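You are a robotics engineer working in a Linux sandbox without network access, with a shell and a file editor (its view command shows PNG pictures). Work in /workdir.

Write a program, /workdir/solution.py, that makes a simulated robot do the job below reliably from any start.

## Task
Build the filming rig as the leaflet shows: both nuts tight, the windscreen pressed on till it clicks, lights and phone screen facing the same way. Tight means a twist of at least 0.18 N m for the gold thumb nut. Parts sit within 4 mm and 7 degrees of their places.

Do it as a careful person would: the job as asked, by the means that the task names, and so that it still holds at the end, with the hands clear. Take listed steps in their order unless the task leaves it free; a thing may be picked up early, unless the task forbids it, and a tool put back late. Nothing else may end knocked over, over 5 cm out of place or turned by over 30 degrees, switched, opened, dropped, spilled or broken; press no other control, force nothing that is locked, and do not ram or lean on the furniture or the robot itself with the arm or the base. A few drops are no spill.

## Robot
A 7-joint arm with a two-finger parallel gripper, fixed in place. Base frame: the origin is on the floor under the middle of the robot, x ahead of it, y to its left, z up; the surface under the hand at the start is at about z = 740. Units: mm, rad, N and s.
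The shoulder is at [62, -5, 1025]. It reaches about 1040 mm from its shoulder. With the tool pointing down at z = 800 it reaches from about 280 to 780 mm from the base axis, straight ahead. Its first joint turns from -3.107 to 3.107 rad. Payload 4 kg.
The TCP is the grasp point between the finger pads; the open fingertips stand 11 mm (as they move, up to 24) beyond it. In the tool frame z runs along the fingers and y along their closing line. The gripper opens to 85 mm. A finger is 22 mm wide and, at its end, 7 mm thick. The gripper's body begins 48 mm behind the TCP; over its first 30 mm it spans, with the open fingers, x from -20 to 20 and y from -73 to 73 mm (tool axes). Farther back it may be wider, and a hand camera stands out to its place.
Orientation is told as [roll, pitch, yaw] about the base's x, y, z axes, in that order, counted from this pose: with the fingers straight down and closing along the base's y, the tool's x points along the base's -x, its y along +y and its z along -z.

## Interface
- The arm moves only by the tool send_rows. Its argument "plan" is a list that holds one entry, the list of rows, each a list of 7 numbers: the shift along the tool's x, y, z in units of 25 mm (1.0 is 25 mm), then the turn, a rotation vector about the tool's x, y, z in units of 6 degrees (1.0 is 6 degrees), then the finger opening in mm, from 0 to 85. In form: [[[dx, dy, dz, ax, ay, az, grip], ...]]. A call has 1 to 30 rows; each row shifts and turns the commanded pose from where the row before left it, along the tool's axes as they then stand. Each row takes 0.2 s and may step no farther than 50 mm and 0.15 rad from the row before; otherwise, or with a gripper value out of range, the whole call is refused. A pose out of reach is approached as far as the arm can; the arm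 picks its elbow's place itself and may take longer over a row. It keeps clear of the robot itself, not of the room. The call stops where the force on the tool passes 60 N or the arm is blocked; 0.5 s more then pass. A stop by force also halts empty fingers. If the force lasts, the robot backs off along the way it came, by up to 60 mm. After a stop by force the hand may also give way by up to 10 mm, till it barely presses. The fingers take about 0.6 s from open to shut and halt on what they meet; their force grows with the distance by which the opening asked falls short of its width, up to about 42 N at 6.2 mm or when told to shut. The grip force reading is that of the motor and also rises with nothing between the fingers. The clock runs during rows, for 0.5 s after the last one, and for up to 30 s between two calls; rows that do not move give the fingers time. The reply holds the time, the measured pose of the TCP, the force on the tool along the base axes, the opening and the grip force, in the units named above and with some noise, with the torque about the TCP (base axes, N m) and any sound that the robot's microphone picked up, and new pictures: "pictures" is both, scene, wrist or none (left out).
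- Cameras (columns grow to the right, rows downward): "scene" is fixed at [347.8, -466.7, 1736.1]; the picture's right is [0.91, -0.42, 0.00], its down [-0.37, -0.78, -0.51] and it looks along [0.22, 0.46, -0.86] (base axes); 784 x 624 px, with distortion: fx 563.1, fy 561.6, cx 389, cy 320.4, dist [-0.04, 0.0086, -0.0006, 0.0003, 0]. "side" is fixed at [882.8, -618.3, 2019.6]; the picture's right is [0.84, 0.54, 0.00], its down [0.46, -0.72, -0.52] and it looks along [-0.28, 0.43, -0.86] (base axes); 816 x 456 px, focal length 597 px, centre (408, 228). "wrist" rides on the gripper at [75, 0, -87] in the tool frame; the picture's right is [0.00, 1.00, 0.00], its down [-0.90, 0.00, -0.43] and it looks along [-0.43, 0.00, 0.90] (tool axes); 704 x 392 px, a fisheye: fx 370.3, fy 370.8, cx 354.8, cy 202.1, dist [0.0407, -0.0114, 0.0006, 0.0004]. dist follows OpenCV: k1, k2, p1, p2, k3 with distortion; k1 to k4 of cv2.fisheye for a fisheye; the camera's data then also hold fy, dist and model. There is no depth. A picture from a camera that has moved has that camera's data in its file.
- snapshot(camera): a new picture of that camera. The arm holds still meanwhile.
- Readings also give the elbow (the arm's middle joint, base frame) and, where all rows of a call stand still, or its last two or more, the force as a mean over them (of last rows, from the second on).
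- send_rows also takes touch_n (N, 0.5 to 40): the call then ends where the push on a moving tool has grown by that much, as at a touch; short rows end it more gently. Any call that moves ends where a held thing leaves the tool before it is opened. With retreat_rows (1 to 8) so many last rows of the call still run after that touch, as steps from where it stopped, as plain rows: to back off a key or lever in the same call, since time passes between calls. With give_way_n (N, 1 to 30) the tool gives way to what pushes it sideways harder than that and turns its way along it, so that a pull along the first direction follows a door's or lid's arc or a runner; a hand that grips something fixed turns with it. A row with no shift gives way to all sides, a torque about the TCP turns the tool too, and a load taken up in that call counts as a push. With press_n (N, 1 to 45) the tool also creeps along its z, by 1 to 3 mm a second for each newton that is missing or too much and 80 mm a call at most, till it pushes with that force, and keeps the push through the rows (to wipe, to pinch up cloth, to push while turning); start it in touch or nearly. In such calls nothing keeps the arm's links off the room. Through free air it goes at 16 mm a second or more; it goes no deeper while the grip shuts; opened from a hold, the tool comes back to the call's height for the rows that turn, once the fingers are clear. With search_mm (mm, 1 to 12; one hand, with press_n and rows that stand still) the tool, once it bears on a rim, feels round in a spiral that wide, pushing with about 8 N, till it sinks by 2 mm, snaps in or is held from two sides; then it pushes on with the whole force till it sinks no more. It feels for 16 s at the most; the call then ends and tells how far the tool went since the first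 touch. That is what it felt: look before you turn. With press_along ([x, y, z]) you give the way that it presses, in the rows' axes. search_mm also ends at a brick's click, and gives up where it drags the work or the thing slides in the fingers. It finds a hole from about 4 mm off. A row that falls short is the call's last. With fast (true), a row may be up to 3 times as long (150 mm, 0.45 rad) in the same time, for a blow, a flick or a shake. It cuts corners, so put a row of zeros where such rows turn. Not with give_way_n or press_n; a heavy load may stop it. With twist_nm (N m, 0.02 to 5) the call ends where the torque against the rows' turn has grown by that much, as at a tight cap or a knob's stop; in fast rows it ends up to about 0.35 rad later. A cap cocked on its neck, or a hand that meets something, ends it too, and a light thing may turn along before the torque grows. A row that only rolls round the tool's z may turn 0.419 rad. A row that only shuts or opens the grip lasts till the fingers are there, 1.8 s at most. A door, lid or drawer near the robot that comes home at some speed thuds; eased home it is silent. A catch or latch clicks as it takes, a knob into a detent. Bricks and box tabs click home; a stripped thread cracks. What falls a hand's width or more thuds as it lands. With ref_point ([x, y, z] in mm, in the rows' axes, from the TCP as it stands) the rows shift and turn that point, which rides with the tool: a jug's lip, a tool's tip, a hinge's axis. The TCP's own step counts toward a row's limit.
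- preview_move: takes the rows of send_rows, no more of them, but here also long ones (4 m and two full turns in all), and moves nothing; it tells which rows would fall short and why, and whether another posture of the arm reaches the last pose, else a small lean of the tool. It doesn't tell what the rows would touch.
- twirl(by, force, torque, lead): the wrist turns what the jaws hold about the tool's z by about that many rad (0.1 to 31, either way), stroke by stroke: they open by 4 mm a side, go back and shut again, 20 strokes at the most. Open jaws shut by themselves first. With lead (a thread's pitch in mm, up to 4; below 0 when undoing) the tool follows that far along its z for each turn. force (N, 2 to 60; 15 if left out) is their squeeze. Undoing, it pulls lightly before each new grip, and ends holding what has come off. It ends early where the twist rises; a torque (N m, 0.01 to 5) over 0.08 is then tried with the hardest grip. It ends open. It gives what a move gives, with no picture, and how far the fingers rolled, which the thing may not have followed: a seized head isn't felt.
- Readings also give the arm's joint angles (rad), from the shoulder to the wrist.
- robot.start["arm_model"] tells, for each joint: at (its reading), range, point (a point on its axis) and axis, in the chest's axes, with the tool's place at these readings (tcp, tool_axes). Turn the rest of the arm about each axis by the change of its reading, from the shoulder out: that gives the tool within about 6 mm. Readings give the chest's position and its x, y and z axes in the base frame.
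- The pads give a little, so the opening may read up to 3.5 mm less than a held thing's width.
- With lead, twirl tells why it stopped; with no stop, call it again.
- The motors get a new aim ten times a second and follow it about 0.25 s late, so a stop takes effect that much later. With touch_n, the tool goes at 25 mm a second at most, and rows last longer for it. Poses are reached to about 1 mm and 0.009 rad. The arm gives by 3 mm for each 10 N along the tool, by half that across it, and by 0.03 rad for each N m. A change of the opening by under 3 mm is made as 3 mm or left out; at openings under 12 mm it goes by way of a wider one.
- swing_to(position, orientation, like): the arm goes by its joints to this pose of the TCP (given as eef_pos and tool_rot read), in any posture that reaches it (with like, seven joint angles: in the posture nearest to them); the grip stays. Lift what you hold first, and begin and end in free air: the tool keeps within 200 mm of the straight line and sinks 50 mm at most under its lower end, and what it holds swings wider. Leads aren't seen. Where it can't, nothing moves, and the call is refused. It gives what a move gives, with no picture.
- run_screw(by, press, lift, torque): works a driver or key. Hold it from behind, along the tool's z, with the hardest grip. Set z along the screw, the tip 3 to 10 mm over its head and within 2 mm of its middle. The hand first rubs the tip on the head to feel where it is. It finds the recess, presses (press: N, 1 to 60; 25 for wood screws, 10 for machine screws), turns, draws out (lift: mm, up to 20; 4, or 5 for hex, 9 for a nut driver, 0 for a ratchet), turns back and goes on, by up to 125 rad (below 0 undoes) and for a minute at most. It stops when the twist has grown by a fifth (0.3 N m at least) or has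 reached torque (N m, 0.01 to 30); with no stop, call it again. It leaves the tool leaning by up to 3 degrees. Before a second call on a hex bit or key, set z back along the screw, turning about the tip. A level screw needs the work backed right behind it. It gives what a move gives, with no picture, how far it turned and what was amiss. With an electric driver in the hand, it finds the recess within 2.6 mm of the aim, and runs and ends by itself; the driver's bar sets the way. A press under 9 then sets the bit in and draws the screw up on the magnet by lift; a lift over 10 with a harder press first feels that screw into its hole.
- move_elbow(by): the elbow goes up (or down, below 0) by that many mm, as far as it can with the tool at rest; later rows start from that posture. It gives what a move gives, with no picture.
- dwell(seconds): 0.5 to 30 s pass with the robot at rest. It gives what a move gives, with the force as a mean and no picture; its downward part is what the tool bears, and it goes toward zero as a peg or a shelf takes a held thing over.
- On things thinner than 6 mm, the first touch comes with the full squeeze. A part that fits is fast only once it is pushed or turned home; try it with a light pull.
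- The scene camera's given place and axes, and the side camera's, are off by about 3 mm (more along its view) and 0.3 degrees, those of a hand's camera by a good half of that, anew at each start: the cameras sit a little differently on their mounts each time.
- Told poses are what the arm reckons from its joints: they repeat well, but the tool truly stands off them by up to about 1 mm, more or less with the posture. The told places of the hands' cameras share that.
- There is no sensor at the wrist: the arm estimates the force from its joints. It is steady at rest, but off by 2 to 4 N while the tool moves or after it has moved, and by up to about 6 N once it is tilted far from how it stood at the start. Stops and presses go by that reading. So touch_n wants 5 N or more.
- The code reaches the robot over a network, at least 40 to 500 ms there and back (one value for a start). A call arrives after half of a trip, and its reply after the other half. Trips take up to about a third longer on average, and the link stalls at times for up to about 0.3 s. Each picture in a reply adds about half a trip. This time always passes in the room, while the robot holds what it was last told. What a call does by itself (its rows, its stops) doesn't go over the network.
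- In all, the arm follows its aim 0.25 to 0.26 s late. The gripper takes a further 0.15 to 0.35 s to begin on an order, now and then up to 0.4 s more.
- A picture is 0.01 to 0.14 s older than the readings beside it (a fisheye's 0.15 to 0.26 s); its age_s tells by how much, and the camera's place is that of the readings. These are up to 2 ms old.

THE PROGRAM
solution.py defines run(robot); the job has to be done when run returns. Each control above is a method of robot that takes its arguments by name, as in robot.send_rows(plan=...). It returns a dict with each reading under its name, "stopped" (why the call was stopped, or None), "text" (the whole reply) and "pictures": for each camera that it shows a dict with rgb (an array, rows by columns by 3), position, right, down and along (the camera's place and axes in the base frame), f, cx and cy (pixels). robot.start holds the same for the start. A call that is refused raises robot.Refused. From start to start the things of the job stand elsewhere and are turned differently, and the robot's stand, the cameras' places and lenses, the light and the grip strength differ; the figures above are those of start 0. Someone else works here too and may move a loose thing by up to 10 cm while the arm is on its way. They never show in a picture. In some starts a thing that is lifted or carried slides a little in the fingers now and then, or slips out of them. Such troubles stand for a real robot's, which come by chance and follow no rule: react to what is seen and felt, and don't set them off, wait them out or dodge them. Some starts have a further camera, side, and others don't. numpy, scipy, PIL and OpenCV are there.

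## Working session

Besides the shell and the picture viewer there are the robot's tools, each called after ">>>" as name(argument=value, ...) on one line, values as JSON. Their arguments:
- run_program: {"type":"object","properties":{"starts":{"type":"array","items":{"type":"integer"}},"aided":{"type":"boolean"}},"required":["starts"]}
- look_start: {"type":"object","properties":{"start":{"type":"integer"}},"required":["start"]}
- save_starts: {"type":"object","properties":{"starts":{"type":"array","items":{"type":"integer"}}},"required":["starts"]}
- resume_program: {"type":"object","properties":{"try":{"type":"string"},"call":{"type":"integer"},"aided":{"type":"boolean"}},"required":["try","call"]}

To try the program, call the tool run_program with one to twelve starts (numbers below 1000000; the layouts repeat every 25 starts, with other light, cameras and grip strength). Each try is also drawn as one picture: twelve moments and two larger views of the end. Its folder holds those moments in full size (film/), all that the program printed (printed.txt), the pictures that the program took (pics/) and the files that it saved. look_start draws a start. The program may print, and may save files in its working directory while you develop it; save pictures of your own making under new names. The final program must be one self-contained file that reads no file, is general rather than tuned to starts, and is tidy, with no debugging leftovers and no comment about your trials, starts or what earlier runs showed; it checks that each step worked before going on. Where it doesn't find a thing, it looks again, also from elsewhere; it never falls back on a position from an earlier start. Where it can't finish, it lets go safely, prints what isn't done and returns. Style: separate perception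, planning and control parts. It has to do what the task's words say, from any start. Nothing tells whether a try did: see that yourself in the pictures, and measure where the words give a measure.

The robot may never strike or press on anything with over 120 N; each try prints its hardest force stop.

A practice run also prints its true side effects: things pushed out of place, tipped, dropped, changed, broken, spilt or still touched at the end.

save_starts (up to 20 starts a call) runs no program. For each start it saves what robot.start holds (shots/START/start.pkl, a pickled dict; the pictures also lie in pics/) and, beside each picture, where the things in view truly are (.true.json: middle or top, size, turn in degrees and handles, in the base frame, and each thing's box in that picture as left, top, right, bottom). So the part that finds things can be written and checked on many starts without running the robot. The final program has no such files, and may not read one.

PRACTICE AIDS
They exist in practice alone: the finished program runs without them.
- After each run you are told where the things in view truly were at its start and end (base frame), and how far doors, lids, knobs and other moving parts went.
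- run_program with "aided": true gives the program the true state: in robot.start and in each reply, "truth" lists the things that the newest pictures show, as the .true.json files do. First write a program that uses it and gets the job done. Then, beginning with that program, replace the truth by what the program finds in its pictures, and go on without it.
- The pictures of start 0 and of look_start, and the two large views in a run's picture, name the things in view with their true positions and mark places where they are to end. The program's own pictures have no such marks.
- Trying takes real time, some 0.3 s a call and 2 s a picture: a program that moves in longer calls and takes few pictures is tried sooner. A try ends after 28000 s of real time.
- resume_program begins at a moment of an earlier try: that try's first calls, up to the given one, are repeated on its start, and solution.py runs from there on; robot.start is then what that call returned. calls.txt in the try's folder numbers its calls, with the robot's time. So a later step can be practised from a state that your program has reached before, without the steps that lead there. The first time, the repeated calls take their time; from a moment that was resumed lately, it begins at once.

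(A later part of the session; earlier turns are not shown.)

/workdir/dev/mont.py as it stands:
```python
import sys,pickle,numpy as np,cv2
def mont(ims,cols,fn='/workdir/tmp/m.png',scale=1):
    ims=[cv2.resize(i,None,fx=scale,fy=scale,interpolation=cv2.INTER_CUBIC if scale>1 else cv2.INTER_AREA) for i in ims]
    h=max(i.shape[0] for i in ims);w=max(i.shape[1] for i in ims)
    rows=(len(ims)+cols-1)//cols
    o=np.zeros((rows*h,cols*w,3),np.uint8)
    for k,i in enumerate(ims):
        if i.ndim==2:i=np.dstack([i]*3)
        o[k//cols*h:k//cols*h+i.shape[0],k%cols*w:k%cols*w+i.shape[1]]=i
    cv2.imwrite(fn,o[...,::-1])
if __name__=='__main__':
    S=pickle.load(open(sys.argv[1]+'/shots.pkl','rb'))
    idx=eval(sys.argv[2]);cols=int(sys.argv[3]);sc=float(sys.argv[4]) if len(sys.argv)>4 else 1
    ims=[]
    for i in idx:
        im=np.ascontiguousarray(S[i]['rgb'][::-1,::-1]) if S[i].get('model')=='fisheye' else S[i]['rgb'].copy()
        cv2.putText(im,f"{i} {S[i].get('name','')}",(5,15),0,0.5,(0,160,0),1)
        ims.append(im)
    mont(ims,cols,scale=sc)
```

```bash
cd /workdir && cat src/45_world.py src/47_closeup.py src/48_load.py src/50_kinematics.py
```

```text
# =====================================================================================
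# Perception: the picture of the whole table
# =====================================================================================

LARGE_KINDS = (BAR, PEG_BLOCK, SLOTTED_BLOCK, BASE, LEAFLET)
WANTED = (BAR, PEG_BLOCK, SLOTTED_BLOCK, BASE, RING_LIGHT, POP_SHIELD, PHONE, FILTER, MICROPHONE,
          CRADLE, MOUNT, WINDSCREEN, NUT, NUT, LEAFLET, BATTERY, FILL_LIGHT)
CONVINCING = 0.38


def is_stored(thing):
    """Whether a part stands in one of the blocks."""
    return (not thing.seat and any(kind is thing.kind for kind, _, _ in STORES)
            and tilt_of(thing.frame) < 0.3 and thing.frame[2, 3] > TABLE_Z + 3)


def search_lying(kind, plane, others, allowed):
    """The best fit of a thing on the table; a small one may also lean on something."""
    fit = search(kind, plane, others, allowed)
    if rating(fit) < 0.45 and kind not in LARGE_KINDS:
        leaning = search(kind, plane, others, allowed, leaning=True)
        fit = leaning if rating(leaning) > 1.15 * rating(fit) else fit
    return fit


class World:
    """The table and the things that have been found on it."""

    def __init__(self, table=None, things=()):
        self.table, self.things = table, list(things)

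    def copy(self):
        return World(self.table, [replace(thing) for thing in self.things])

    def with_moved(self, thing, frame):
        """A copy in which the thing stands at this frame, and the thing's counterpart in it."""
        world = self.copy()
        twin = world.things[self.things.index(thing)]
        world.move(twin, frame)
        return world, twin

    def loose(self, kind):
        return [thing for thing in self.all(kind) if not thing.seat]

    def open_seats(self):
        return [seat for seat in SEATS if not any(thing.seat is seat for thing in self.things)]

    def all(self, kind):
        return [thing for thing in self.things if thing.kind is kind]

    def the(self, kind):
        return self.all(kind)[0]

    def missing(self):
        return [kind for i, kind in enumerate(WANTED) if WANTED[:i + 1].count(kind) > len(self.all(kind))]

    def solids(self, *left_out):
        return Solids.union([thing.solids for thing in self.things if thing not in left_out])

    def riders(self, thing):
        """What goes along when this thing is moved."""
        direct = [t for t in self.things if (t.seat.host is thing.kind if t.seat else
                                             is_stored(t) and any(s[:2] == (t.kind, thing.kind) for s in STORES))]
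        return direct + [t for rider in direct for t in self.riders(rider)]

    def move(self, thing, frame):
        change = frame @ inv(thing.frame)
        for t in (thing, *self.riders(thing)):
            t.frame = change @ t.frame

    def strike_off(self, thing):
        gone = (thing, *self.riders(thing))
        self.things = [t for t in self.things if t not in gone]

    def inset(self, places):
        """How far these places lie within the table's edges."""
        local = (places[..., :2] - self.table[:2, 3]) @ self.table[:2, :2]
        return (TABLE.size[:2] / 2 - np.abs(local)).min(-1)

    def find_table(self, views, bearing):
        guess = SHOULDER + 600 * heading(bearing)
        plane = Field(views, guess - 1150, guess + 1150, 8, Solids())
        fit = search(TABLE, plane, Solids(), lambda places: norm(places - guess[:2]) < 400)
        if rating(fit) > 0.25:
            away = (fit.frame[:3, 3] - SHOULDER) @ fit.frame[:3, 1] > 0
            self.table = fit.frame if away else fit.frame @ HALF_TURN

    def find_missing(self, views, kinds=WANTED, convincing=CONVINCING):
        """Searches the whole table for what has not been found yet."""
        corners, fields = apply(self.table, TABLE.skin), {}
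        for kind in [kind for kind in self.missing() if kind in kinds]:
            others = self.solids()
            fit = search_stores(kind, {thing.kind: thing.frame for thing in self.things}, views, others)
            if rating(fit) < 0.8 * convincing:
                cell, border = (4, 200) if kind in LARGE_KINDS else (2.5, 50)
                if cell not in fields:
                    fields[cell] = Field(views, corners.min(0) - border, corners.max(0) + border, cell, others)
                fit = search_lying(kind, fields[cell], others, lambda places: self.inset(places) > 0)
                if rating(fit) < convincing:
                    continue
            self.things.append(Thing(kind, fit.frame))


def survey(views, bearing):
    """Finds the table, which lies toward the bearing, and the things on it; also gives how the hand camera sits."""
    world, mount_error = World(), calibrate(views)
    world.find_table(views, bearing)
    if world.table is not None:
        world.find_missing(views, (BAR, PEG_BLOCK, SLOTTED_BLOCK))
        mount_error = calibrate(views, world.things)
        world.find_missing(views)
    return world, mount_error

# =====================================================================================
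# Perception: following things from close by
# =====================================================================================

RESTING = springs((5, 5, 0.6), (0.002, 0.002, 0.1))
STANDING = springs((5, 5, 0.6), (0.005, 0.005, 0.03))
SEATED = springs((0.8, 0.8, 4), (0.03, 0.03, 0.03))
ABSENT, PRESENT = 0.17, 0.27


def visible_share(thing, views, others):
    """How much of a thing the best of the views shows."""
    points = apply(thing.frame, thing.kind.skin[::max(1, len(thing.kind.skin) // 40)])
    others = others.near(thing.middle, thing.kind.radius + 150)
    return max(view.shows(points, others).mean() for view in views)


def refit(world, thing, views):
    """A new fit of a thing that should be about where it was."""
    stiffness = STANDING if thing.seat or is_stored(thing) else RESTING
    others = world.solids(thing)
    fit = examine(thing.kind, thing.frame, views, others, stiffness, (7, 4, 2.5, 2))
    if rating(fit) < 0.6:
        fit = polished(thing.kind, fit, views, others, stiffness, 2.5)
    return fit


def search_near(world, kind, place, views, *left_out, radius=140):
    """Searches round a place for a thing that has been moved or has fallen."""
    others, reach = world.solids(*left_out), radius + kind.radius + 15
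    plane = Field(views, place - reach, place + reach, 4 if kind in LARGE_KINDS else 2, others)

    def allowed(places):
        return (norm(places - place[:2]) < radius) & (world.inset(places) > 0)

    return search_lying(kind, plane, others, allowed)


def find_again(world, thing, views, doubt=0.5):
    """Refits a thing; if that rates below `doubt`, it is also searched for round its place."""
    fit = refit(world, thing, views)
    if rating(fit) < doubt and not thing.seat and not is_stored(thing):
        elsewhere = search_near(world, thing.kind, thing.middle, views, thing, *world.riders(thing))
        if rating(elsewhere) > max(1.15 * rating(fit), CONVINCING):
            return replace(elsewhere, frame=min(thing.kind.alike(elsewhere.frame),
                                                key=lambda frame: angle_between(frame, thing.frame)))
    return fit


def displacement(thing, frame):
    """How far, at the most, a thing's surface is from where it would be at this frame."""
    points = thing.kind.skin * (1 if thing.kind.turns else Z)
    return norm(apply(frame, points) - apply(thing.frame, points)).max()


def note_changes(world, views, *left_out):
    """Checks all that the views show well and takes note of what has been moved.
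    Gives the things that were found elsewhere, and those that were not found."""
    moved, gone = [], []
    for thing in world.things:
        near = [view for view in views if norm(view.eye - thing.middle) < 600]
        if thing.seat or thing in left_out or not near or visible_share(thing, near, world.solids(thing)) < 0.7:
            continue
        fit = find_again(world, thing, near, ABSENT)
        if rating(fit) < ABSENT:
            gone.append(thing)
        elif rating(fit) > CONVINCING and displacement(thing, fit.frame) > 8:
            world.move(thing, fit.frame)
            moved.append(thing)
    return moved, gone

# =====================================================================================
# Perception: the part in the fingers
# =====================================================================================

PAD_MIDDLE = 10 * Z
GRASPED = springs((0.4, 0.15, 0.05), (0.008, 0.005, 0.012))
HELD = springs((0.4, 0.15, 0.05), (0.002, 0.005, 0.004))
SLID = springs((0.4, 0.2, 0.3), (0.006, 0.005, 0.006))
SLIDES = np.array([(x, 0, z) for x in np.linspace(-15, 15, 51) for z in range(-10, 21)])
FINE_SLIDES = np.array([(x, 0, z) for x in np.linspace(-0.4, 0.4, 5) for z in np.linspace(-0.6, 0.6, 5)])
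PIVOTS = [0] + [side * angle for angle in (1.5, 3, 5, 7, 9, 12, 15, 19, 24, 30) for side in (1, -1)]


class Outline:
    """A held part's lines, corrected by what the picture taken at the grasp shows of them."""

    def __init__(self, kind):
        self.kind, self.step = kind, kind.shape.step
        count = len(kind.shape.lines) + 2 * len(kind.shape.barrels)
        self.offset, self.worth = np.zeros((count, 3)), np.ones(count)

    def contours(self, eye):
        point, along, out, weight, number = self.kind.shape.contours(eye)
        return point + self.offset[number], along, out, weight * self.worth[number], number

    def in_tool_frame(self, view):
        return view.from_hand(view.opening / self.kind.size[0] if self.kind is WINDSCREEN else 1)

    def settled(self, in_hand, view, stiffness, reaches=(4, 3, 2, 2)):
        return fit_pose(self, in_hand, [view], stiffness, reaches, middle=apply(inv(in_hand), PAD_MIDDLE)).frame

    def learn(self, in_hand, view):
        """Takes in the picture of the grasp; gives the part's pose in the tool frame as that shows it."""
        view = self.in_tool_frame(view)
        in_hand = self.settled(in_hand, view, GRASPED, (6, 5, 4, 3, 2, 2))
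        found = match_edges(view, self, in_hand, 3)
        if found:
            gap = 0.6 * found.gap * found.trust / norm(found.slope) ** 2
            self.offset[found.number] = gap[:, None] * found.slope @ in_hand[:3, :3]
            self.worth *= 0.6
            self.worth[found.number] = 0.4 + 0.6 * found.trust
        return in_hand

    def edge_support(self, view, ridges, frame, slides):
        """For each slide from this pose: how much of the lines lies on edges, and how much is in sight.
        A line counts by how far a slide moves it across itself."""
        points, along, _, weight, _ = self.contours(apply(inv(frame), view.eye))
        points = apply(frame, points)
        flow = view.flow(points)[1]
        run = np.einsum('nij,nj->ni', flow, along @ frame[:3, :3].T)
        normals = unit(run[:, ::-1] * (-1, 1))
        telling = 0.04 + norm(np.einsum('ni,nij->nj', normals, flow)[:, ::2]) / 3
        pixels = view.project(points + slides[:, None]).astype(np.float32)
        weight = weight * np.minimum(norm(run) * self.step / 4, 1) * telling * view.open_at(pixels)
        hits = (cv2.remap(ridges, pixels, None, cv2.INTER_LINEAR) * normals ** 2).sum(2)
        return (weight * (hits - 0.2)).sum(1), weight.sum(1)

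    def off_colour(self, view, frame, slides):
        """For each slide from this pose: the share of the surface that is seen in a wrong colour."""
        kind, eye = self.kind, apply(inv(frame), view.eye)
        some = np.random.default_rng(0).permutation(len(kind.skin))[:150]
        some = some[(unit(eye - kind.skin[some]) * kind.normals[some]).sum(1) > 0.15]
        some = some[~kind.shape.solids.crossed(eye, kind.skin[some] + 1.5 * kind.normals[some]).any(1)]
        wrong = np.zeros(len(slides))
        for colour in np.unique(kind.paint[some]):
            pixels = view.project(apply(frame, kind.skin[some[kind.paint[some] == colour]]) + slides[:, None])
            wrong += ((1.0 - lookup(view.likeness(colour), pixels)) * view.open_at(pixels)).sum(1, dtype=float)
        return wrong / max(len(some), 1)

    def locate(self, in_hand, view, depth_felt=False):
        """Where the part sits in the tool frame now, and whether it has slid or turned from where it sat.
        If a touch has just told how far down it reaches, that is not doubted."""
        down, view = -view.tool[2, :3], self.in_tool_frame(view)
        sharp = view.ridges()
        scale = math.sqrt(20 * self.edge_support(view, sharp, in_hand, SLIDES)[1].max() + 1)

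        def merit(frame, angle, slides, ridges=sharp):
            sunk = slides @ down
            unlikely = (0.005 * norm(slides) + 0.005 * np.maximum(-sunk, 0) + 0.015 * abs(angle) ** 0.75
                        + 0.05 * depth_felt * sunk ** 2 + 0.15 * self.off_colour(view, frame, slides))
            return self.edge_support(view, ridges, frame, slides)[0] / scale - unlikely

        guesses = []
        for angle in PIVOTS:
            frame = turned_about(in_hand, angle * DEG * Y, PAD_MIDDLE)
            coarse = merit(frame, angle, SLIDES)
            for _ in range(2 if angle else 8):
                slides = SLIDES[coarse.argmax()] + FINE_SLIDES
                coarse[norm(SLIDES - slides.mean(0)) < 1.5] = -np.inf
                fine = merit(frame, angle, slides)
                guesses.append((fine.max(), frame, angle, slides[[fine.argmax()]]))
        _, frame, angle, slide = max(guesses, key=lambda guess: guess[0])
        firm, lenient = self.settled(in_hand, view, HELD), cv2.dilate(sharp, disc(1))
        if merit(frame, angle, slide, lenient) < 1.1 * merit(firm, 0, 0 * slide, lenient) + 0.01:
            return firm, False
        return self.settled(shifted(frame, slide[0]), view, SLID), True

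# =====================================================================================
# Planning: the arm's postures
# =====================================================================================

UPPER_ARM, FOREARM, WRIST_TO_TCP = 420.8, 314.3, 309.5
JOINT_LOW = np.array([-2.95, -2.1, -2.95, 0.33, -2.9, 0.12, -2.85])
JOINT_HIGH = np.array([2.95, 2.1, 2.95, 2.47, 2.9, 1.97, 2.85])
FINGERS_DOWN = np.diag([-1.0, 1.0, -1.0])


def tool_of(joints):
    """Where the tool stands at these joint angles."""
    q = joints
    upper = turn(q[0] * Z) @ turn(q[1] * Y)
    fore = upper @ turn(-q[2] * Z) @ turn(q[3] * Y)
    hand = fore @ turn(-q[4] * Z) @ turn(q[5] * Y) @ turn((math.pi - q[6]) * Z)
    return pose(SHOULDER + UPPER_ARM * upper[:, 2] + FOREARM * fore[:, 2] + WRIST_TO_TCP * hand[:, 2], hand)


def posture(tool):
    """The joint angles, with the elbow up and the wrist bent down, that give this tool pose; None if out of reach."""
    x, y, z = tool[:3, 3] - WRIST_TO_TCP * tool[:3, 2] - SHOULDER
    bend = (x * x + y * y + z * z - UPPER_ARM ** 2 - FOREARM ** 2) / (2 * UPPER_ARM * FOREARM)
    if not math.cos(JOINT_HIGH[3]) < bend < math.cos(JOINT_LOW[3]) or math.hypot(x, y) < 130:
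        return None
    q1, q4 = math.atan2(y, x), math.acos(bend)
    q2 = math.atan2(math.hypot(x, y), z) - math.atan2(FOREARM * math.sin(q4), UPPER_ARM + FOREARM * bend)
    m = turn(-(q2 + q4) * Y) @ turn(-q1 * Z) @ tool[:3, :3]
    q = np.array([q1, q2, 0, q4, -math.atan2(m[1, 2], m[0, 2]), math.acos(min(m[2, 2], 1)), math.atan2(m[2, 1], m[2, 0])])
    return q if ((q > JOINT_LOW) & (q < JOINT_HIGH)).all() else None


def strain_of(joints):
    """Grows as the joints near the ends of their ranges, and as the wrist straightens or bends outward."""
    slack = np.minimum(joints - JOINT_LOW, JOINT_HIGH - joints) / np.array([1, 1, 1, 0.4, 1.2, 0.45, 1.2])
    return float(np.maximum(1 - slack, 0) ** 2 @ (1, 1, 1, 1, 1, 2.5, 1) + 2 * max(abs(joints[4]) - 1.4, 0))


def strain_along(*tools):
    """The greatest strain on the way through these tool poses; infinite if the arm cannot go that way."""
    chain = []
    for tool in tools:
        joints = posture(tool)
        if joints is None or (chain and np.abs(joints - chain[-1]).max() > 1.0):
            return math.inf
        chain.append(joints)
    return max(map(strain_of, chain))


def blend(a, b, share):
    """The pose that lies this share of the way from a to b."""
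    rotvec = rotvec_of(b[:3, :3] @ a[:3, :3].T)
    return pose(a[:3, 3] + share * (b[:3, 3] - a[:3, 3]), turn(share * rotvec) @ a[:3, :3])


def camera_stand(eye, bearing, lean):
    """The tool pose that puts the hand camera at the eye, leaning from straight down toward the bearing."""
    along = heading(bearing) * math.sin(lean) - Z * math.cos(lean)
    right = heading(bearing - math.pi / 2)
    return pose(eye, np.array([right, np.cross(along, right), along]).T) @ inv(CAMERA_MOUNT)
```

```bash
cd /workdir && cat dev/x2.py dev/survey.py dev/lib.py dev/ed.py; ls runs | tail -30
```

```text
def prepare(w):
    w.look()
    for again in (False, True):
        openings = itertools.chain((60, 30), itertools.repeat(WIDEST))
        for stand, opening in zip(survey_stands(w.bearing, again), openings):
            if w.arm.swing(w.arm.joints, posture(stand)):
                if opening != w.arm.asked:
                    w.arm.grip(opening)
                w.look()
    raise KeyboardInterrupt
# survey.py NVIEWS RUN... : the first survey on recorded pictures, against the truth
exec(open('/workdir/dev/lib.py').read())
NAMES={'base':'rig base','bar':'rig bar','microphone':'pencil','phone':'purple phone','leaflet':'rig leaflet'}
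def survey_data(run,n):
    T=Try(run); idx=[i for i,(nm,k,r) in enumerate(T.L) if i and not isinstance(r,str) and 'wrist' in r['pictures']][:n]
    V=[T.view(i) for i in idx]
    for v in V: v.correct(np.eye(4))
    truth={}
    for nm,k,r in T.L[:32]:
        for t in (not isinstance(r,str) and r.get('truth')) or []: truth[t['name'],tuple(np.rint(np.array(t['centre'])/30))]=t
    sc=View(T.L[0][2]['pictures']['scene'])
    return V,bearing_of(sc.on_level(sc.middle[None],TABLE_Z)[0]-SHOULDER),list(truth.values()),sc
def errors(W,truth):
    out=[]; truth=list(truth)
    for t in W.things:
        c=[x for x in truth if NAMES.get(t.kind.name,t.kind.name) in x['name']]
        if c:
            x=min(c,key=lambda x:norm(t.middle-x['centre'])); truth.remove(x); e=norm(t.middle-x['centre']); dt=tilt_of(t.frame)/DEG-x['tilt']
            per=360/(t.kind.turns or 1e3); dy=(bearing_of(t.frame[:3,0])/DEG-x['yaw']+per/2)%per-per/2
            if e>(12 if t.kind is LEAFLET else 4.5) or (t.kind is not LEAFLET and (abs(dt)>6 or abs(dy)>6)): out.append('%s e%.0f t%.0f y%.0f'%(t.kind.name,e,dt,dy))
    return out
if __name__=='__main__':
  for run in sys.argv[2:]:
    V,b,truth,sc=survey_data(run,int(sys.argv[1])); t0=time.time()
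    W,M=survey(V,b)
    low=['%s %.2f/%.2f'%(t.kind.name,f.score,f.colour) for t in W.things for f in [examine(t.kind,t.frame,V,W.solids(t),STORED,(2,))] if rating(f)<.42]
    print(run[-8:],'%.0fs'%(time.time()-t0),'MISSING' if W.missing() else '',*[k.name for k in W.missing()],'| ERR' if errors(W,truth) else '',', '.join(errors(W,truth)),'| low',', '.join(low),flush=True)
    pickle.dump(dict(table=W.table,mount=M,things=[(t.kind.name,t.frame,None) for t in W.things]),open(f'/workdir/tmp/sv_{run}.pkl','wb'))
import glob,pickle,sys,inspect,json,time
sys.path.insert(0,'/workdir/dev')
from mont import mont
for f in sorted(glob.glob('/workdir/src/*.py')): exec(compile(open(f).read(),f,'exec'))
np.set_printoptions(precision=2,suppress=True,linewidth=170)
def load(run):
    S=pickle.load(open(f'/workdir/runs/{run}/shots.pkl','rb')); out=[]
    for p in S:
        v=View(p,pose(*p['tcp']),p['grip']); v.name=p['name']; v.truth=p.get('truth'); v.q=p.get('q'); out.append(v)
    return out
def overlay(v,items,scale=3,pad=15,crop=True,size=None):
    P=[]
    for shape,T in items:
        p=apply(T,shape.contours(apply(inv(T),v.eye))[0]); P.append(v.project(p))
    P=np.vstack(P); P=P[v.inside(P,0)]
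    if crop and len(P): lo=np.maximum(P.min(0)-pad,0).astype(int); hi=np.minimum(P.max(0)+pad,v.size).astype(int)
    else: lo=np.array([0,0]);hi=v.size
    if size: scale=size/max(hi-lo)
    im=cv2.resize(v.rgb[lo[1]:hi[1],lo[0]:hi[0]],None,fx=scale,fy=scale,interpolation=cv2.INTER_CUBIC)
    for p in (P-lo+.5)*scale-.5: cv2.circle(im,(int(p[0]*16),int(p[1]*16)),14,(0,255,0),-1,cv2.LINE_AA,4)
    return np.ascontiguousarray(im[::-1,::-1]) if v.fisheye else im
def rectify(v,T,o,ex,ey,xr,yr,ppm=8,grid=5):
    xs=np.arange(xr[0],xr[1],1/ppm);ys=np.arange(yr[1],yr[0],-1/ppm)
    P=np.asarray(o,float)+xs[None,:,None]*ex+ys[:,None,None]*ey
    im=cv2.remap(v.rgb,v.project(apply(T,P)).astype(np.float32),None,cv2.INTER_CUBIC)
    for x in range(int(np.ceil(xr[0]/grid))*grid,int(xr[1]),grid):
        for y in range(int(np.ceil(yr[0]/grid))*grid,int(yr[1]),grid):
            c=(int(round((x-xr[0])*ppm)),int(round((yr[1]-y)*ppm)))
            cv2.circle(im,c,2 if x%(2*grid)==0 and y%(2*grid)==0 else 1,(0,200,0),-1)
        if x%(2*grid)==0: cv2.putText(im,str(x),(int((x-xr[0])*ppm)-10,12),0,.4,(0,130,0),1)
    for y in range(int(np.ceil(yr[0]/grid/2))*2*grid,int(yr[1]),2*grid): cv2.putText(im,str(y),(0,int((yr[1]-y)*ppm)+4),0,.4,(0,130,0),1)
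    return im
def flat(x,y,z,yaw): return pose((x,y,z),turn(Z*yaw*DEG))
class Ob:
    def __init__(s,fn,T,views,free='',st=None,**P):
        s.fn=fn;s.T=T;s.T0=T;s.views=views;s.P={k:float(p.default) for k,p in inspect.signature(fn).parameters.items()};s.P.update(P);s.P0=dict(s.P)
        s.free=list(s.P) if free=='*' else free.split(); s.st=springs((20,20,.3),(.003,.003,.2)) if st is None else st
def bundle(obs,he=None,fit_he=True,vs=(0.3,0.001),reaches=(7,5,4,3,2,2,2),psig=1.0,verbose=True):
    views=list({id(v):v for o in obs for v in o.views}.values())
    he=np.zeros(6) if he is None else np.array(he,float); vd={id(v):np.zeros(6) for v in views}
    n=6; vi={}
    for v in views: vi[id(v)]=n;n+=6
    for o in obs: o.i=n;n+=6+len(o.free)
    tw=lambda t:pose(t[:3],turn(t[3:]))
    for reach in reaches:
        for v in views: v.frame=v.told@tw(he)@tw(vd[id(v)]); v.cache.pop('hand',None)
        K=np.zeros((n,n));st=np.zeros(n);C=[];G=[];W=[]
        K[:6,:6]=springs(2.,.006) if fit_he else springs(1e-4,1e-7); st[:6]=he if fit_he else 0
        for v in views: i=vi[id(v)];K[i:i+6,i:i+6]=springs(*vs);st[i:i+6]=vd[id(v)]
        for o in obs:
            sh=o.fn(**o.P);o.shape=sh; i=o.i;K[i:i+6,i:i+6]=o.st; st[i:i+6]=np.r_[o.T[:3,3]-o.T0[:3,3],rotvec_of(o.T[:3,:3]@o.T0[:3,:3].T)]
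            alt=[]
            for j,k in enumerate(o.free):
                K[i+6+j,i+6+j]=psig**-2; st[i+6+j]=o.P[k]-o.P0[k]; alt.append(o.fn(**{**o.P,k:o.P[k]+1e-4}))
            o.sc=[]
            for v in o.views:
                m=match_edges(v,sh,o.T,reach,own_hand=getattr(o,'own',False))
                if not m: continue
                c=np.zeros((len(m.gap),n)); c[:,i:i+6]=twist_columns(m,o.T[:3,3])
                cc=-twist_columns(m,v.eye); Rc=v.frame[:3,:3]; cc=np.hstack([cc[:,:3]@Rc,cc[:,3:]@Rc]); c[:,:6]=cc; c[:,vi[id(v)]:vi[id(v)]+6]=cc
                e=apply(inv(o.T),v.eye); p0=sh.all_contours(e)[0]
                for j,a in enumerate(alt):
                    p1=a.all_contours(e)[0]
                    if len(p1)==len(p0): c[:,i+6+j]=(((p1-p0)[m.number]/1e-4)@o.T[:3,:3].T*m.slope).sum(1)
                C.append(c);G.append(m.gap);W.append(m.weight*m.trust); o.sc.append((m.weight*m.trust*np.exp(-.5*(m.gap/.8)**2)).sum()/m.weight.sum())
        step,N=robust_step(np.vstack(C),np.concatenate(G),np.concatenate(W),.4*reach,K,st)
        he+=step[:6]
        for v in views: vd[id(v)]+=step[vi[id(v)]:vi[id(v)]+6]
        for o in obs:
            o.T=twisted(o.T,step[o.i:o.i+6],o.T[:3,3])
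            for j,k in enumerate(o.free): o.P[k]+=step[o.i+6+j]
    sg=np.sqrt(np.diag(np.linalg.inv(N)))
    for v in views: v.frame=v.told@tw(he)@tw(vd[id(v)]); v.d=vd[id(v)]
    if verbose:
        print('he',he[:3],he[3:]/DEG,'sig',sg[:3],sg[3:6]/DEG,'view rms',np.sqrt((np.array(list(vd.values()))**2).mean(0))*[1,1,1,57,57,57])
        for o in obs:
            o.shape=o.fn(**o.P)
            print(o.fn.__name__,o.T[:3,3],Rotation.from_matrix(o.T[:3,:3]).as_euler('xyz',degrees=True),'score',np.array(o.sc))
            if o.free: print('    ',', '.join(f'{k}={o.P[k]:.2f}'+('?' if sg[o.i+6+j]>.3 else '') for j,k in enumerate(o.free)))
    return he
from replay import full_log
KINDS={k.name:k for k in list(globals().values()) if isinstance(k,Kind)}
class Try:
    def __init__(s,run): s.D=full_log(run); s.L=s.D['log']
    def world(s,seat):
        st=s.D['states'][seat][1]; return World(st['table'],[Thing(KINDS[n],f,None if i is None else SEATS[i]) for n,f,i in st['things']])
    def view(s,i,load=None):
        r=s.L[i][2];p=r['pictures']['wrist'];v=View(p,camera_frame(p)@inv(CAMERA_MOUNT),r['grip_width'],load);v.correct(s.D['states']['end'][1]['mount']);v.truth=r.get('truth');return v
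    def he(s): M=s.D['states']['end'][1]['mount']; return np.r_[M[:3,3],rotvec_of(M[:3,:3])]
def load_cases(pattern='*'):
    for f in sorted(glob.glob(f'/workdir/tmp/loads/{pattern}.pkl')):
        for o in pickle.load(open(f,'rb')):
            o['views']=[]
            for p in o['pics']:
                v=View(p['pic'],camera_frame(p['pic'])@inv(CAMERA_MOUNT),p['opening']); v.correct(o['mount']); v.call,v.centre,v.tilt=p['call'],p['centre'],p['tilt']; o['views'].append(v)
            o['kind']=KINDS[o['kind']]; yield o
def top_view(W,marks=(),bodies=(),k=.55):
    im=np.full((int(1250*k),int(1750*k),3),255,np.uint8); px=lambda p:np.rint(np.stack([950-p[...,1],1200-p[...,0]],-1)*k).astype(np.int32)
    cv2.polylines(im,[cv2.convexHull(px(apply(W.table,TABLE.skin)))],True,(0,0,0))
    for t in W.things:
        for s in range(len(t.solids)):
            S=t.solids; c=np.array(list(itertools.product((-1,1),repeat=3)))*S.half[s]@S.rot[s].T+S.centre[s]
            cv2.polylines(im,[cv2.convexHull(px(c))],True,(200,0,0) if t.seat else (0,0,200))
        cv2.putText(im,t.kind.name[:6],tuple(px(t.middle)+(6,-6)),0,.35,(0,120,0))
    for r in (320,650,725): cv2.circle(im,tuple(px(SHOULDER)),int(r*k),(200,200,200))
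    for m in marks: cv2.drawMarker(im,tuple(px(np.asarray(m))),(255,0,255),1,8)
    for b in bodies:
        for q in px(b[::3]): cv2.circle(im,tuple(q),0,(255,140,0))
    return im
def ed(p,*pairs):
    p='/workdir/'+p; s=open(p).read()
    for a,b in zip(pairs[::2],pairs[1::2]):
        assert s.count(a)==1,(s.count(a),a)
        s=s.replace(a,b)
    open(p,'w').write(s)
def redef(p,name,new):
    """replace a top-level def/class or a method (name with leading 4 spaces)"""
    import re
    p='/workdir/'+p; L=open(p).read().split('\n'); ind=len(name)-len(name.lstrip()); name=name.strip()
    i=[k for k,l in enumerate(L) if re.match(' '*ind+r'(def|class) '+name+r'\b',l)]; assert len(i)==1,(name,i); i=i[0]
    j=i+1
    while j<len(L) and (not L[j].strip() or len(L[j])-len(L[j].lstrip())>ind): j+=1
    while not L[j-1].strip(): j-=1
    if not new.strip():
        while not L[i-1].strip(): i-=1
    L[i:j]=new.strip('\n').split('\n') if new.strip() else []
    open(p,'w').write('\n'.join(L))
010_start43
010_start46
010_start48
011_start8
012_start0
013_start0
014_start0
015_start0
016_start1
016_start3
017_start50
017_start51
017_start52
017_start53
017_start54
017_start55
017_start56
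017_start57
018_start100
018_start101
018_start102
018_start103
018_start104
018_start105
018_start106
018_start107
018_start108
018_start109
018_start110
018_start111
```

```bash
cd /workdir && cat src/55_space.py src/60_grasps.py src/65_steps.py
```

```text
# =====================================================================================
# Planning: free space and routes
# =====================================================================================

@dataclass
class Body:
    """Points on something that moves, each with the distance that it has to keep; balls enclose groups of them."""
    points: np.ndarray
    keep: np.ndarray
    ball: np.ndarray       # of each point
    centres: np.ndarray
    radii: np.ndarray

    @staticmethod
    def of(points, keep):
        ball = np.unique(np.rint(points / 42), axis=0, return_inverse=True)[1].ravel()
        centres = np.array([points[ball == i].mean(0) for i in range(ball.max() + 1)])
        radii = np.zeros(len(centres))
        np.maximum.at(radii, ball, norm(points - centres[ball]) + keep)
        return Body(points, keep, ball, centres, radii)

    def moved(self, frame):
        return replace(self, points=apply(frame, self.points), centres=apply(frame, self.centres))

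    def __add__(self, other):
        other = replace(other, ball=other.ball + len(self.radii))
        return Body(*(np.concatenate(pair) for pair in zip(vars(self).values(), vars(other).values())))


@functools.lru_cache(maxsize=None)
def hand_body(opening):
    """The hand in the tool frame; the farther behind the fingertips, the more distance it keeps."""
    fingers, layers = finger_shape(opening), []
    for shape, step in ((fingers, 5), (fingers, 10), (wrist_shape(), 17)):
        points = shape.skin(step)[0]
        layers.append(points[(tip_reach(opening) - points[:, 2] < 37.5) == (step == 5)])
    points = np.vstack(layers)
    return Body.of(points, np.interp(tip_reach(opening) - points[:, 2], (0, 10, 40, 100, 200), (1, 1, 3, 8, 15)))


@functools.lru_cache(maxsize=None)
def part_body(kind):
    return Body.of(kind.skin, np.ones(len(kind.skin)))


def laden_body(opening, kind, in_hand):
    return hand_body(round(opening)) + part_body(kind).moved(in_hand)


class Space:
    """Tells how freely the hand and its load stand among the things, the table, the walls and the robot."""
    AMPLE = 30.0

    def __init__(self, world, *left_out):
        self.table, self.solids = world.table, world.solids(*left_out)
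        reach = (np.abs(self.solids.rot) @ self.solids.half[..., None])[..., 0]
        self.low, self.high = self.solids.centre - reach, self.solids.centre + reach

    def headroom(self, points):
        """How far the points are from the table, the walls round it and the robot's stand."""
        local = (points - self.table[:3, 3]) @ self.table[:3, :3]
        beyond = np.maximum(np.abs(local[:, 0]) - TABLE.size[0] / 2, local[:, 1] - TABLE.size[1] / 2)
        column = np.maximum(np.hypot(*(points[:, :2] - SHOULDER[:2]).T) - 95, points[:, 2] - SHOULDER[2] - 200)
        return np.minimum(np.minimum(points[:, 2] - TABLE_Z, 35 - beyond), column)

    def clearance(self, body, *tools, enough=0.0, ample=AMPLE):
        """The least room to spare at these tool poses, up to ample; the search ends once it is less than enough.
        The table, the walls and the stand count only where they are too near."""
        least = ample
        for tool in tools:
            centres = apply(tool, body.centres)
            close = (self.headroom(centres) < body.radii)[body.ball]
            overstep = (self.headroom(apply(tool, body.points[close])) - body.keep[close]).min(initial=0)
            least = min(least, overstep) if overstep < 0 else least
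            reach = (body.radii + max(least, 0))[:, None]
            near = ((self.low < (centres + reach).max(0)) & (self.high > (centres - reach).min(0))).all(1)
            if least >= enough and near.any():
                pairs = self.solids[near].distances(centres) < reach
                close, solids = pairs.any(1)[body.ball], self.solids[near][pairs.any(0)]
                if len(solids):
                    least = min(least, (solids.distances(apply(tool, body.points[close])) - body.keep[close, None]).min())
            if least < enough:
                break
        return least

    def line_is_free(self, body, start, end):
        """Whether the straight way keeps clear of everything, or at least no tighter than its ends."""
        need = min(self.clearance(body, start, end, enough=-np.inf, ample=3) - 0.5, 2)
        length = max(norm(end[:3, 3] - start[:3, 3]), 200 * angle_between(start, end), 1)
        tools = [blend(start, end, share) for share in spread(0, 1, 8 / length)]
        return self.clearance(body, *tools, enough=need, ample=3) >= need

    def along_swing(self, body, start, end):
        tools = swing_path(start, end)
        lowest = min((body.points @ tool[2, :3]).min() + tool[2, 3] for tool in tools)
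        return min(lowest - TABLE_Z, self.clearance(body, *tools))

    def may_swing(self, body, start, end):
        """Whether a swing by the joints keeps clear of everything and does not sag."""
        heights = [tool[2, 3] for tool in swing_path(start, end)]
        return min(heights) > min(heights[0], heights[-1]) - 40 and self.along_swing(body, start, end) > 6


def swing_path(start, end):
    count = 2 + int(np.abs(end - start) @ (600, 500, 300, 400, 200, 350, 150) / 35)
    return [tool_of(joints) for joints in np.linspace(start, end, count)]


def raised(tool, z):
    """The pose at height z over the tool's; drawn toward a middling distance, or turned, as far as the joints demand."""
    out = (tool[:3, 3] - WRIST_TO_TCP * tool[:3, 2] - SHOULDER) * (1, 1, 0)
    changes = sorted(itertools.product(range(0, 260, 15), (0, 0.3, -0.3, 0.7, -0.7)), key=lambda c: c[0] + 200 * abs(c[1]))
    poses = (shifted(turned_about(tool, yaw * Z, tool[:3, 3]),
                     max(z - tool[2, 3], 0) * Z + drawn * unit(out) * np.sign(400 - norm(out))) for drawn, yaw in changes)
    return next((high for high in poses if posture(high) is not None), None)


def climb(space, body, low, high):
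    """Poses from low to high: straight if that is free, else by way of a step back or aside."""
    if norm(high[:3, 3] - low[:3, 3]) < 1:
        return [low]
    if space.line_is_free(body, low, high):
        return [low, high]
    ways = [-low[:3, 2], unit(low[:3, 2] * (-1, -1, 0))] + [heading(a) for a in spread(0, 2 * math.pi, 0.8)]
    for far, way in itertools.product((40, 90, 150), ways):
        via = shifted(low, far * way)
        for path in ([low, via, high], [low, via, shifted(via, max(high[2, 3] - via[2, 3], 0) * Z), high]):
            if strain_along(*path[1:]) < math.inf and all(space.line_is_free(body, *leg) for leg in zip(path, path[1:])):
                return path
    return None


def plan_route(space, body, tool, goal):
    """A way to the goal: poses to rise through, two postures to swing between, poses to sink through; or None."""
    close = norm(goal[:3, 3] - tool[:3, 3]) < 150 and angle_between(tool, goal) < 0.4
    if close and space.line_is_free(body, tool, goal):
        return [goal], None, []
    for spare, rise in itertools.product((22, 8), range(0, 400, 30)):
        z = max(tool[2, 3], goal[2, 3]) + rise
        first, last = raised(tool, z), raised(goal, z)
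        if first is None or last is None or space.along_swing(body, posture(first), posture(last)) < spare:
            continue
        up, down = climb(space, body, tool, first), climb(space, body, goal, last)
        if up and down:
            return up[1:], (posture(first), posture(last)), down[-2::-1]
    return None


def survey_stands(bearing, again=False):
    """Tool poses from which the hand camera, taken together, sees all of a table that lies toward the bearing."""
    arcs = (((310, 1160, 22, (-55, -25, 0, 25, 55)), (690, 1170, -8, (45, 15, -15, -45))) if again else
            ((380, 1170, 5, (45, 15, -15, -45)), (615, 1220, 2, (-33, 0, 33))))
    tools = [camera_stand(SHOULDER * (1, 1, 0) + far * heading(bearing + a * DEG) + z * Z, bearing + a * DEG, lean * DEG)
             for far, z, lean, angles in arcs for a in angles]
    return [tool for tool in tools if posture(tool) is not None]


def stands_over(space, place):
    """Tool poses to both sides of a place and well above it, from which the hand camera looks at it."""
    bearing = bearing_of(place - SHOULDER)
    for side in (1, -1):
        aside = place + 85 * side * heading(bearing + math.pi / 2)
        tools = (camera_stand(aside + up * (Z - math.tan(lean * DEG) * heading(bearing)), bearing, lean * DEG)
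                 for up in (290, 360, 430) for lean in (-10, 5, -25, 20, 35))
        yield from itertools.islice((t for t in tools if posture(t) is not None
                                     and space.clearance(hand_body(WIDEST), t) > 25), 1)


def vantages(space, body, tool, thing, others):
    """Poses a little above and beside the tool's from which the camera sees the thing, best first."""
    points = apply(thing.frame, thing.kind.skin[::max(1, len(thing.kind.skin) // 40)])
    sideways = unit(tool[:3, 1] * (1, 1, 0))
    found = []
    for far, up, side in itertools.product((70, 45, 20), (40, 75, 15), (1, -1)):
        stand = shifted(tool, up * Z + far * side * sideways)
        if (len(found) < 4 and strain_along(stand, tool) < math.inf and space.clearance(body, stand) > 10
                and space.line_is_free(body, stand, tool)):
            hidden = others.crossed(apply(stand, CAMERA_MOUNT[:3, 3]), points).any(1).mean()
            found.append((hidden + 0.03 * len(found), stand))
    return [stand for _, stand in sorted(found, key=lambda pair: pair[0])]

# =====================================================================================
# Planning: how to take a part and bring it to its place
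# =====================================================================================

STAND_OFF, LIFT, HOVER = 50.0, 28.0, 12.0


@dataclass
class Grasp:
    hand: np.ndarray       # the tool's pose in the part's frame
    width: float
    opening: float         # of the fingers on the way in
    lean: float            # the part rolls by this angle as the fingers shut
    cost: float

    @property
    def release(self):
        return min(self.width + 8, WIDEST)

    def tool_at(self, kind, frame):
        """The tool's pose to take a part that lies at this frame."""
        tool = frame @ self.hand
        if not self.lean:
            return tool
        rolled = turned_about(frame, self.lean * tool[:3, 0], apply(frame, kind.middle))
        sunk = apply(frame, kind.skin)[:, 2].min() - apply(rolled, kind.skin)[:, 2].min()
        return shifted(rolled, sunk * Z) @ self.hand


@dataclass
class Target:
    frame: np.ndarray      # the part's pose at the end
    seat: Seat = None      # without one, the part is only set on the table, to be taken anew
    cost: float = 0.0      # of all that remains to be done with it

    @property
    def drop(self):
        """The length of the last, straight way down."""
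        return HOVER + (self.seat.entry if self.seat else 10)


@dataclass
class Transfer:
    grasp: Grasp
    target: Target
    cost: float


def backed(tool, distance):
    return shifted(tool, -distance * tool[:3, 2])


def grasp_choices(thing):
    """All ways to take a thing from above; each is a list of grasps that differ in depth and opening."""
    rot = thing.frame[:3, :3]
    level = math.atan2(-rot[2, 0], rot[2, 1])
    for hold in thing.kind.holds:
        axes = [heading(level + a * DEG) for a in range(0, 180, 15)] if hold.axis is None else [hold.axis]
        leans = (0,) if hold.axis is None or is_stored(thing) else (0, 6 * DEG, -6 * DEG, 12 * DEG, -12 * DEG)
        openings = sorted({min(hold.width + extra, WIDEST) for extra in (16, 8)}, reverse=True)
        for axis, angle in itertools.product(axes, np.arange(-180, 180, 7.5) * DEG):
            approach = turn(angle * axis) @ (-Z if abs(axis[2]) < 0.5 else X)
            if abs(rot[2] @ axis) > 0.33 or rot[2] @ approach > -0.45:
                continue
            for side, lean in itertools.product((1, -1), leans):
                hand = pose(hold.spot, np.array([np.cross(side * axis, approach), side * axis, approach]).T)
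                cost = hold.cost + 0.8 * math.acos(min(-rot[2] @ approach, 1)) ** 2 + (1 + 8 * abs(lean)) * (lean != 0)
                cost += 3 * sum(angle_between(hand, failed) < 0.35 for failed in thing.failed)
                yield [Grasp(backed(hand, tip_reach(hold.width) - depth), hold.width, opening, lean,
                             cost + 0.15 * i + 0.3 * j)
                       for j, opening in enumerate(openings) for i, depth in enumerate(hold.depths)]


def crowding(clearance):
    return 2.0 * max(0.0, 1 - clearance / 10) ** 2 if clearance >= 0 else math.inf


def room_cost(space, grasp, opening, tool):
    """The cost of coming in or leaving with the fingers this far open, and of having them shut there."""
    shut, wide = hand_body(round(grasp.width)), hand_body(round(opening))
    if space.clearance(shut, tool, ample=0) < 0 or space.clearance(wide, tool, ample=0) < 0:
        return math.inf
    return crowding(space.clearance(wide, *(backed(tool, d) for d in (8, 20, 35, STAND_OFF)), ample=10))


def lift_cost(space, kind, grasp, tool, lift):
    """The cost of getting away with the load: straight up, or out from under something."""
    laden = laden_body(grasp.width, kind, inv(grasp.hand))
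    lifted = shifted(tool, lift * Z)
    if space.clearance(hand_body(round(grasp.width)), shifted(tool, lift / 2 * Z), ample=0) < 0:
        return math.inf
    for cost, way in ((0, Z), (1, unit(tool[:3, 2] * (-1, -1, 0)))):
        if space.clearance(laden, *(shifted(lifted, d * way) for d in range(0, 100, 18)), enough=1, ample=1) >= 1:
            return cost
    return math.inf


def reaching_cost(grasp, target, bound=math.inf):
    """The target's own cost and that of the arm's posture there; infinite if it passes the bound."""
    tool = target.frame @ grasp.hand
    tilt = tilt_of(tool, -Z)
    cost = target.cost + 1.6 * tilt ** 2
    if tilt > (3 if target.seat and target.seat.kind is NUT else 62) * DEG or cost >= bound:
        return math.inf
    return cost + strain_along(shifted(tool, target.drop * Z), tool, backed(tool, STAND_OFF))


def placing_cost(space, kind, grasp, target):
    tool = target.frame @ grasp.hand
    cost = room_cost(space, grasp, grasp.release, tool)
    return cost if cost < math.inf and lift_cost(space, kind, grasp, tool, target.drop) == 0 else math.inf


def best_target(space, kind, grasp, targets):
    """Where a part that is already held can go most easily; None if to none of the targets."""
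    best, bound = None, math.inf
    for cost, target in sorted(((reaching_cost(grasp, t), t) for t in targets), key=lambda pair: pair[0]):
        cost += placing_cost(space, kind, grasp, target) if cost < bound else 0
        if cost < bound:
            best, bound = target, cost
    return best


class TransferPlanner:
    """Finds the grasp that suits both where a thing lies and where it is to go."""

    def __init__(self, world, thing):
        self.thing, self.kind = thing, thing.kind
        self.space = Space(world, thing)
        self.picks, self.pick_costs = [], {}
        for grasps in grasp_choices(thing):
            tool = grasps[0].tool_at(thing.kind, thing.frame)
            strain = strain_along(backed(tool, STAND_OFF), tool, shifted(tool, LIFT * Z))
            if strain < math.inf:
                self.picks.append((grasps[0].cost + 0.5 * strain, tool, grasps))
        self.picks.sort(key=lambda pick: pick[0])

    def pick_cost(self, grasp):
        if id(grasp) not in self.pick_costs:
            tool = grasp.tool_at(self.kind, self.thing.frame)
            cost = room_cost(self.space, grasp, grasp.opening, tool)
            if cost < math.inf:
                fingers = apply(grasp.hand, hand_body(round(grasp.opening)).points)
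                fingers = fingers[(np.abs(fingers - self.kind.middle) < self.kind.size / 2 + 2).all(1)]
                fits = self.kind.shape.solids.distances(fingers).min(initial=1) >= 1
                cost += lift_cost(self.space, self.kind, grasp, tool, LIFT) if fits else math.inf
            self.pick_costs[id(grasp)] = cost
        return self.pick_costs[id(grasp)]

    def best(self, targets, bound=math.inf):
        """The cheapest transfer to one of the targets, if there is one that costs less than the bound."""
        best, slack = None, 0.1
        for base_cost, pick_tool, grasps in self.picks if targets else []:
            if base_cost + min(target.cost for target in targets) + slack >= bound:
                break
            places = []
            for target in targets:
                cost = base_cost + 0.05 * angle_between(pick_tool, target.frame @ grasps[0].hand)
                places.append((cost + reaching_cost(grasps[0], target, bound - slack - cost), target))
            for (cost, target), grasp in itertools.product(sorted(places, key=lambda p: p[0]), grasps):
                cost += grasp.cost - grasps[0].cost
                if cost + slack < bound and cost + self.pick_cost(grasp) < bound:
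                    cost += self.pick_cost(grasp) + placing_cost(self.space, self.kind, grasp, target)
                    if cost < bound:
                        best, bound = Transfer(grasp, target, cost), cost
                    slack += 0.03 * (best is not None)
        return best

# =====================================================================================
# Planning: the steps of the build
# =====================================================================================

REGRASP, FAILED = 3.5, 100.0
DRAG_LEVER, DRAG_GRIP = 100.0, 72.0


def seat_targets(world, seat):
    """The poses, all equally right, that the part may have in its seat."""
    return [Target(frame, seat) for frame in seat.kind.alike(world.the(seat.host).frame @ pose(seat.place))]


def seat_room(world, seat):
    """How far a part, in its seat and on the way down to it, stays from all that is not part of the rig.
    For a nut, the hand that turns it counts too."""
    space = Space(world, *(t for t in world.things if t.seat or t.kind in (BASE, seat.kind)))
    frames = [target.frame for target in seat_targets(world, seat)]
    if seat.kind is NUT:
        return space.clearance(hand_body(42), *(frame @ pose(26 * Z, FINGERS_DOWN) for frame in frames))
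    return space.clearance(part_body(seat.kind), *(shifted(frames[0], up * Z) for up in range(0, 70, 14)))


def free_places(world, thing, count=3):
    """Roomy places on the table, within easy reach and away from where the bar will be."""
    places = np.array([SHOULDER * (1, 1, 0) + far * heading(a) + TABLE_Z * Z
                       for far in range(320, 650, 25) for a in spread(-2, 2, 0.06)])
    places = places[world.inset(places) > 45 + thing.kind.radius]
    solids = Solids.union([world.solids(thing), BAR.shape.solids.moved(world.the(BASE).frame)])
    room = np.min([solids.distances(places + z * Z).min(1) for z in (10, 70, 130)], axis=0) - thing.kind.radius
    worth = np.where(room > 8, np.minimum(room, 90) - 0.15 * np.abs(norm(places[:, :2] - SHOULDER[:2]) - 470), -np.inf)
    found = []
    while len(found) < count and np.isfinite(worth.max(initial=-np.inf)):
        found.append(places[worth.argmax()])
        worth[norm(places - found[-1]) < 110] = -np.inf
    return found


def resting_poses(kind, down, place):
    return [kind.resting(down, place, yaw) for yaw in spread(0, 2 * math.pi, math.pi / 4)]


def relays(world, thing, frames, onward, bound):
    """Those of the poses on the table from which the thing can go on to one of the onward targets."""
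    found = []
    for frame in frames:
        second = TransferPlanner(*world.with_moved(thing, frame)).best(onward, bound - REGRASP)
        if second:
            rolls = [0] if thing.kind.turns or tilt_of(frame) < 0.1 else spread(0, 2 * math.pi, math.pi / 6)
            found += [Target(frame @ pose(rot=turn(a * Z)), cost=second.cost + REGRASP) for a in rolls]
            bound = min(bound, second.cost + REGRASP + 2)
    return found


def plan_transfer(world, thing, seat=None):
    """The next transfer that brings a thing toward its seat, or (without one) toward standing at a free place.
    Where that takes more than one grasp, the thing is first stood up or laid down handier."""
    kind, planner = thing.kind, TransferPlanner(world, thing)
    onward = seat_targets(world, seat) if seat else []
    best = planner.best(onward)
    if is_stored(thing) or (best and best.cost < REGRASP + 1.5):
        return best
    places = free_places(world, thing)
    for rank, place in enumerate(places if kind.stands else []):
        frames = resting_poses(kind, kind.downs[0], place)
        standing = (relays(world, thing, frames, onward[:kind.turns or 12], FAILED) if seat
                    else [Target(frame, cost=REGRASP) for frame in frames])
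        onward += [replace(target, cost=target.cost + 0.2 * rank) for target in standing]
    best = planner.best(onward)
    lying = sorted(kind.downs[kind.stands:], key=lambda down: thing.frame[2, :3] @ unit(down))
    for down, place in itertools.product(lying, places):
        bound = best.cost if best else FAILED
        if bound < 2 * REGRASP + 3:
            break
        better = planner.best(relays(world, thing, resting_poses(kind, down, place), onward, bound), bound)
        if better or best:
            return better or best
    return best


def plan_parking(world, thing, grasp):
    """Where a held part can be set down: best standing at a free place, else lying, else where it came from."""
    kind = thing.kind
    targets = [Target(thing.frame, cost=0 if is_stored(thing) else 5)]
    for place, down in itertools.product(free_places(world, thing), kind.downs):
        upright = kind.stands and down is kind.downs[0]
        targets += [Target(frame, cost=0 if upright else 3) for some in resting_poses(kind, down, place)
                    for frame in (kind.alike(some) if not kind.turns else [some])]
    return best_target(Space(world, thing), kind, grasp, targets)


def plan_step(world, seat):
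    """The loose thing that gets into the seat most easily, and its next transfer; (None, None) if none does."""
    plans = [(thing, plan_transfer(world, thing, seat)) for thing in world.loose(seat.kind)]
    return min((p for p in plans if p[1]), key=lambda p: p[1].cost, default=(None, None))


def rehearse(world, base_frame, bound=math.inf):
    """What each step of the build would cost with the base at this pose, and which things lie awkwardly for it.
    Ends early once the sum passes the bound."""
    trial, costs, awkward = world.with_moved(world.the(BASE), base_frame)[0], [], []
    for seat in trial.open_seats():
        targets, spare = seat_targets(trial, seat), trial.loose(seat.kind)
        cost, thing = 2 * crowding(seat_room(trial, seat) / 1.5 - 2), spare[0]
        if cost < FAILED:
            limit = FAILED if is_stored(thing) or seat.kind is BAR else REGRASP + 2
            plans = [(TransferPlanner(trial, thing).best(targets, limit), thing) for thing in spare]
            plan, thing = min(plans, key=lambda pair: pair[0].cost if pair[0] else FAILED)
            if not plan and limit < FAILED:
                awkward.append(world.things[trial.things.index(thing)])
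                frames = (frame for place in free_places(trial, thing, 2)
                          for frame in resting_poses(thing.kind, thing.kind.downs[0], place)[::3])
                plan = next((relay for frame in frames for relay in relays(trial, thing, [frame], targets, 10)), None)
                cost += 2
            cost += plan.cost if plan else FAILED
        costs.append(min(cost, FAILED))
        thing.frame, thing.seat = targets[0].frame, seat
        if sum(costs) > bound:
            break
    return costs, awkward


@dataclass
class Drag:
    """The base is drawn along by one post: it slides lengthwise, and turns about its other end."""
    side: int
    angle: float
    slide: float

    def base_at(self, frame, share=1.0):
        pivot = apply(frame, -self.side * DRAG_LEVER * X)
        return turned_about(frame @ pose(share * self.slide * X), share * self.angle * Z, pivot)

    def tools(self, frame, yaw):
        hand = pose((self.side * POST_X, 0, DRAG_GRIP), turn(yaw * Z) @ FINGERS_DOWN)
        return [self.base_at(frame, share) @ hand for share in np.linspace(0, 1, 7)]


def drag_path(world, drag):
    """The tool's poses for a drag, or None if the base or the hand has no room for it."""
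    base = world.the(BASE)
    space = Space(world, base)
    frames = [drag.base_at(base.frame, share) for share in (0.3, 0.6, 1, 1.1)]
    if space.clearance(part_body(BASE).moved(pose(3 * Z)), *frames) < 4:
        return None
    paths = [drag.tools(base.frame, yaw) for yaw in (0, math.pi)]
    paths = [path for path in paths if strain_along(*path) < math.inf and space.clearance(hand_body(40), *path) > 4]
    return min(paths, key=lambda path: strain_along(*path), default=None)


def rig_has_room(world, base_frame):
    trial = world.with_moved(world.the(BASE), base_frame)[0]
    for seat in trial.open_seats():
        if seat_room(trial, seat) < 4:
            return False
        thing = trial.loose(seat.kind)[0]
        thing.frame, thing.seat = seat_targets(trial, seat)[0].frame, seat
    return True


def plan_site(world, first_frame):
    """Chooses which way the rig faces and whether the base is first drawn a little aside, staying near its first pose.
    Gives the turn of the base's frame for that facing, the drag or None, and the things that will lie awkwardly."""
    now = world.the(BASE).frame
    drags = [Drag(side, angle * DEG, slide) for side in (1, -1) for angle in (0, 10, -10, 17, -17, 24, -24)
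             for slide in (0, 15, -15, 28, -28, 40, -40) if angle or slide]
    best, bound, workable = None, math.inf, 0
    for drag in [None] + sorted(drags, key=lambda drag: 4 * abs(drag.angle) + 0.03 * abs(drag.slide)):
        frame = drag.base_at(now) if drag else now
        if drag and (norm(frame[:3, 3] - first_frame[:3, 3]) > 44 or abs(frame[:3, 0] @ first_frame[:3, 1]) > 0.42):
            continue
        for facing in (np.eye(4), HALF_TURN):
            if not drag or (rig_has_room(world, frame @ facing) and drag_path(world, drag)):
                costs, awkward = rehearse(world, frame @ facing, bound)
                if sum(costs) + 3 * bool(drag) < bound:
                    best, bound = (facing, drag, awkward), sum(costs) + 3 * bool(drag)
                workable += 1 if bound < FAILED else 0.2
        if bound < 28 or workable >= 5:
            break
    return best
```

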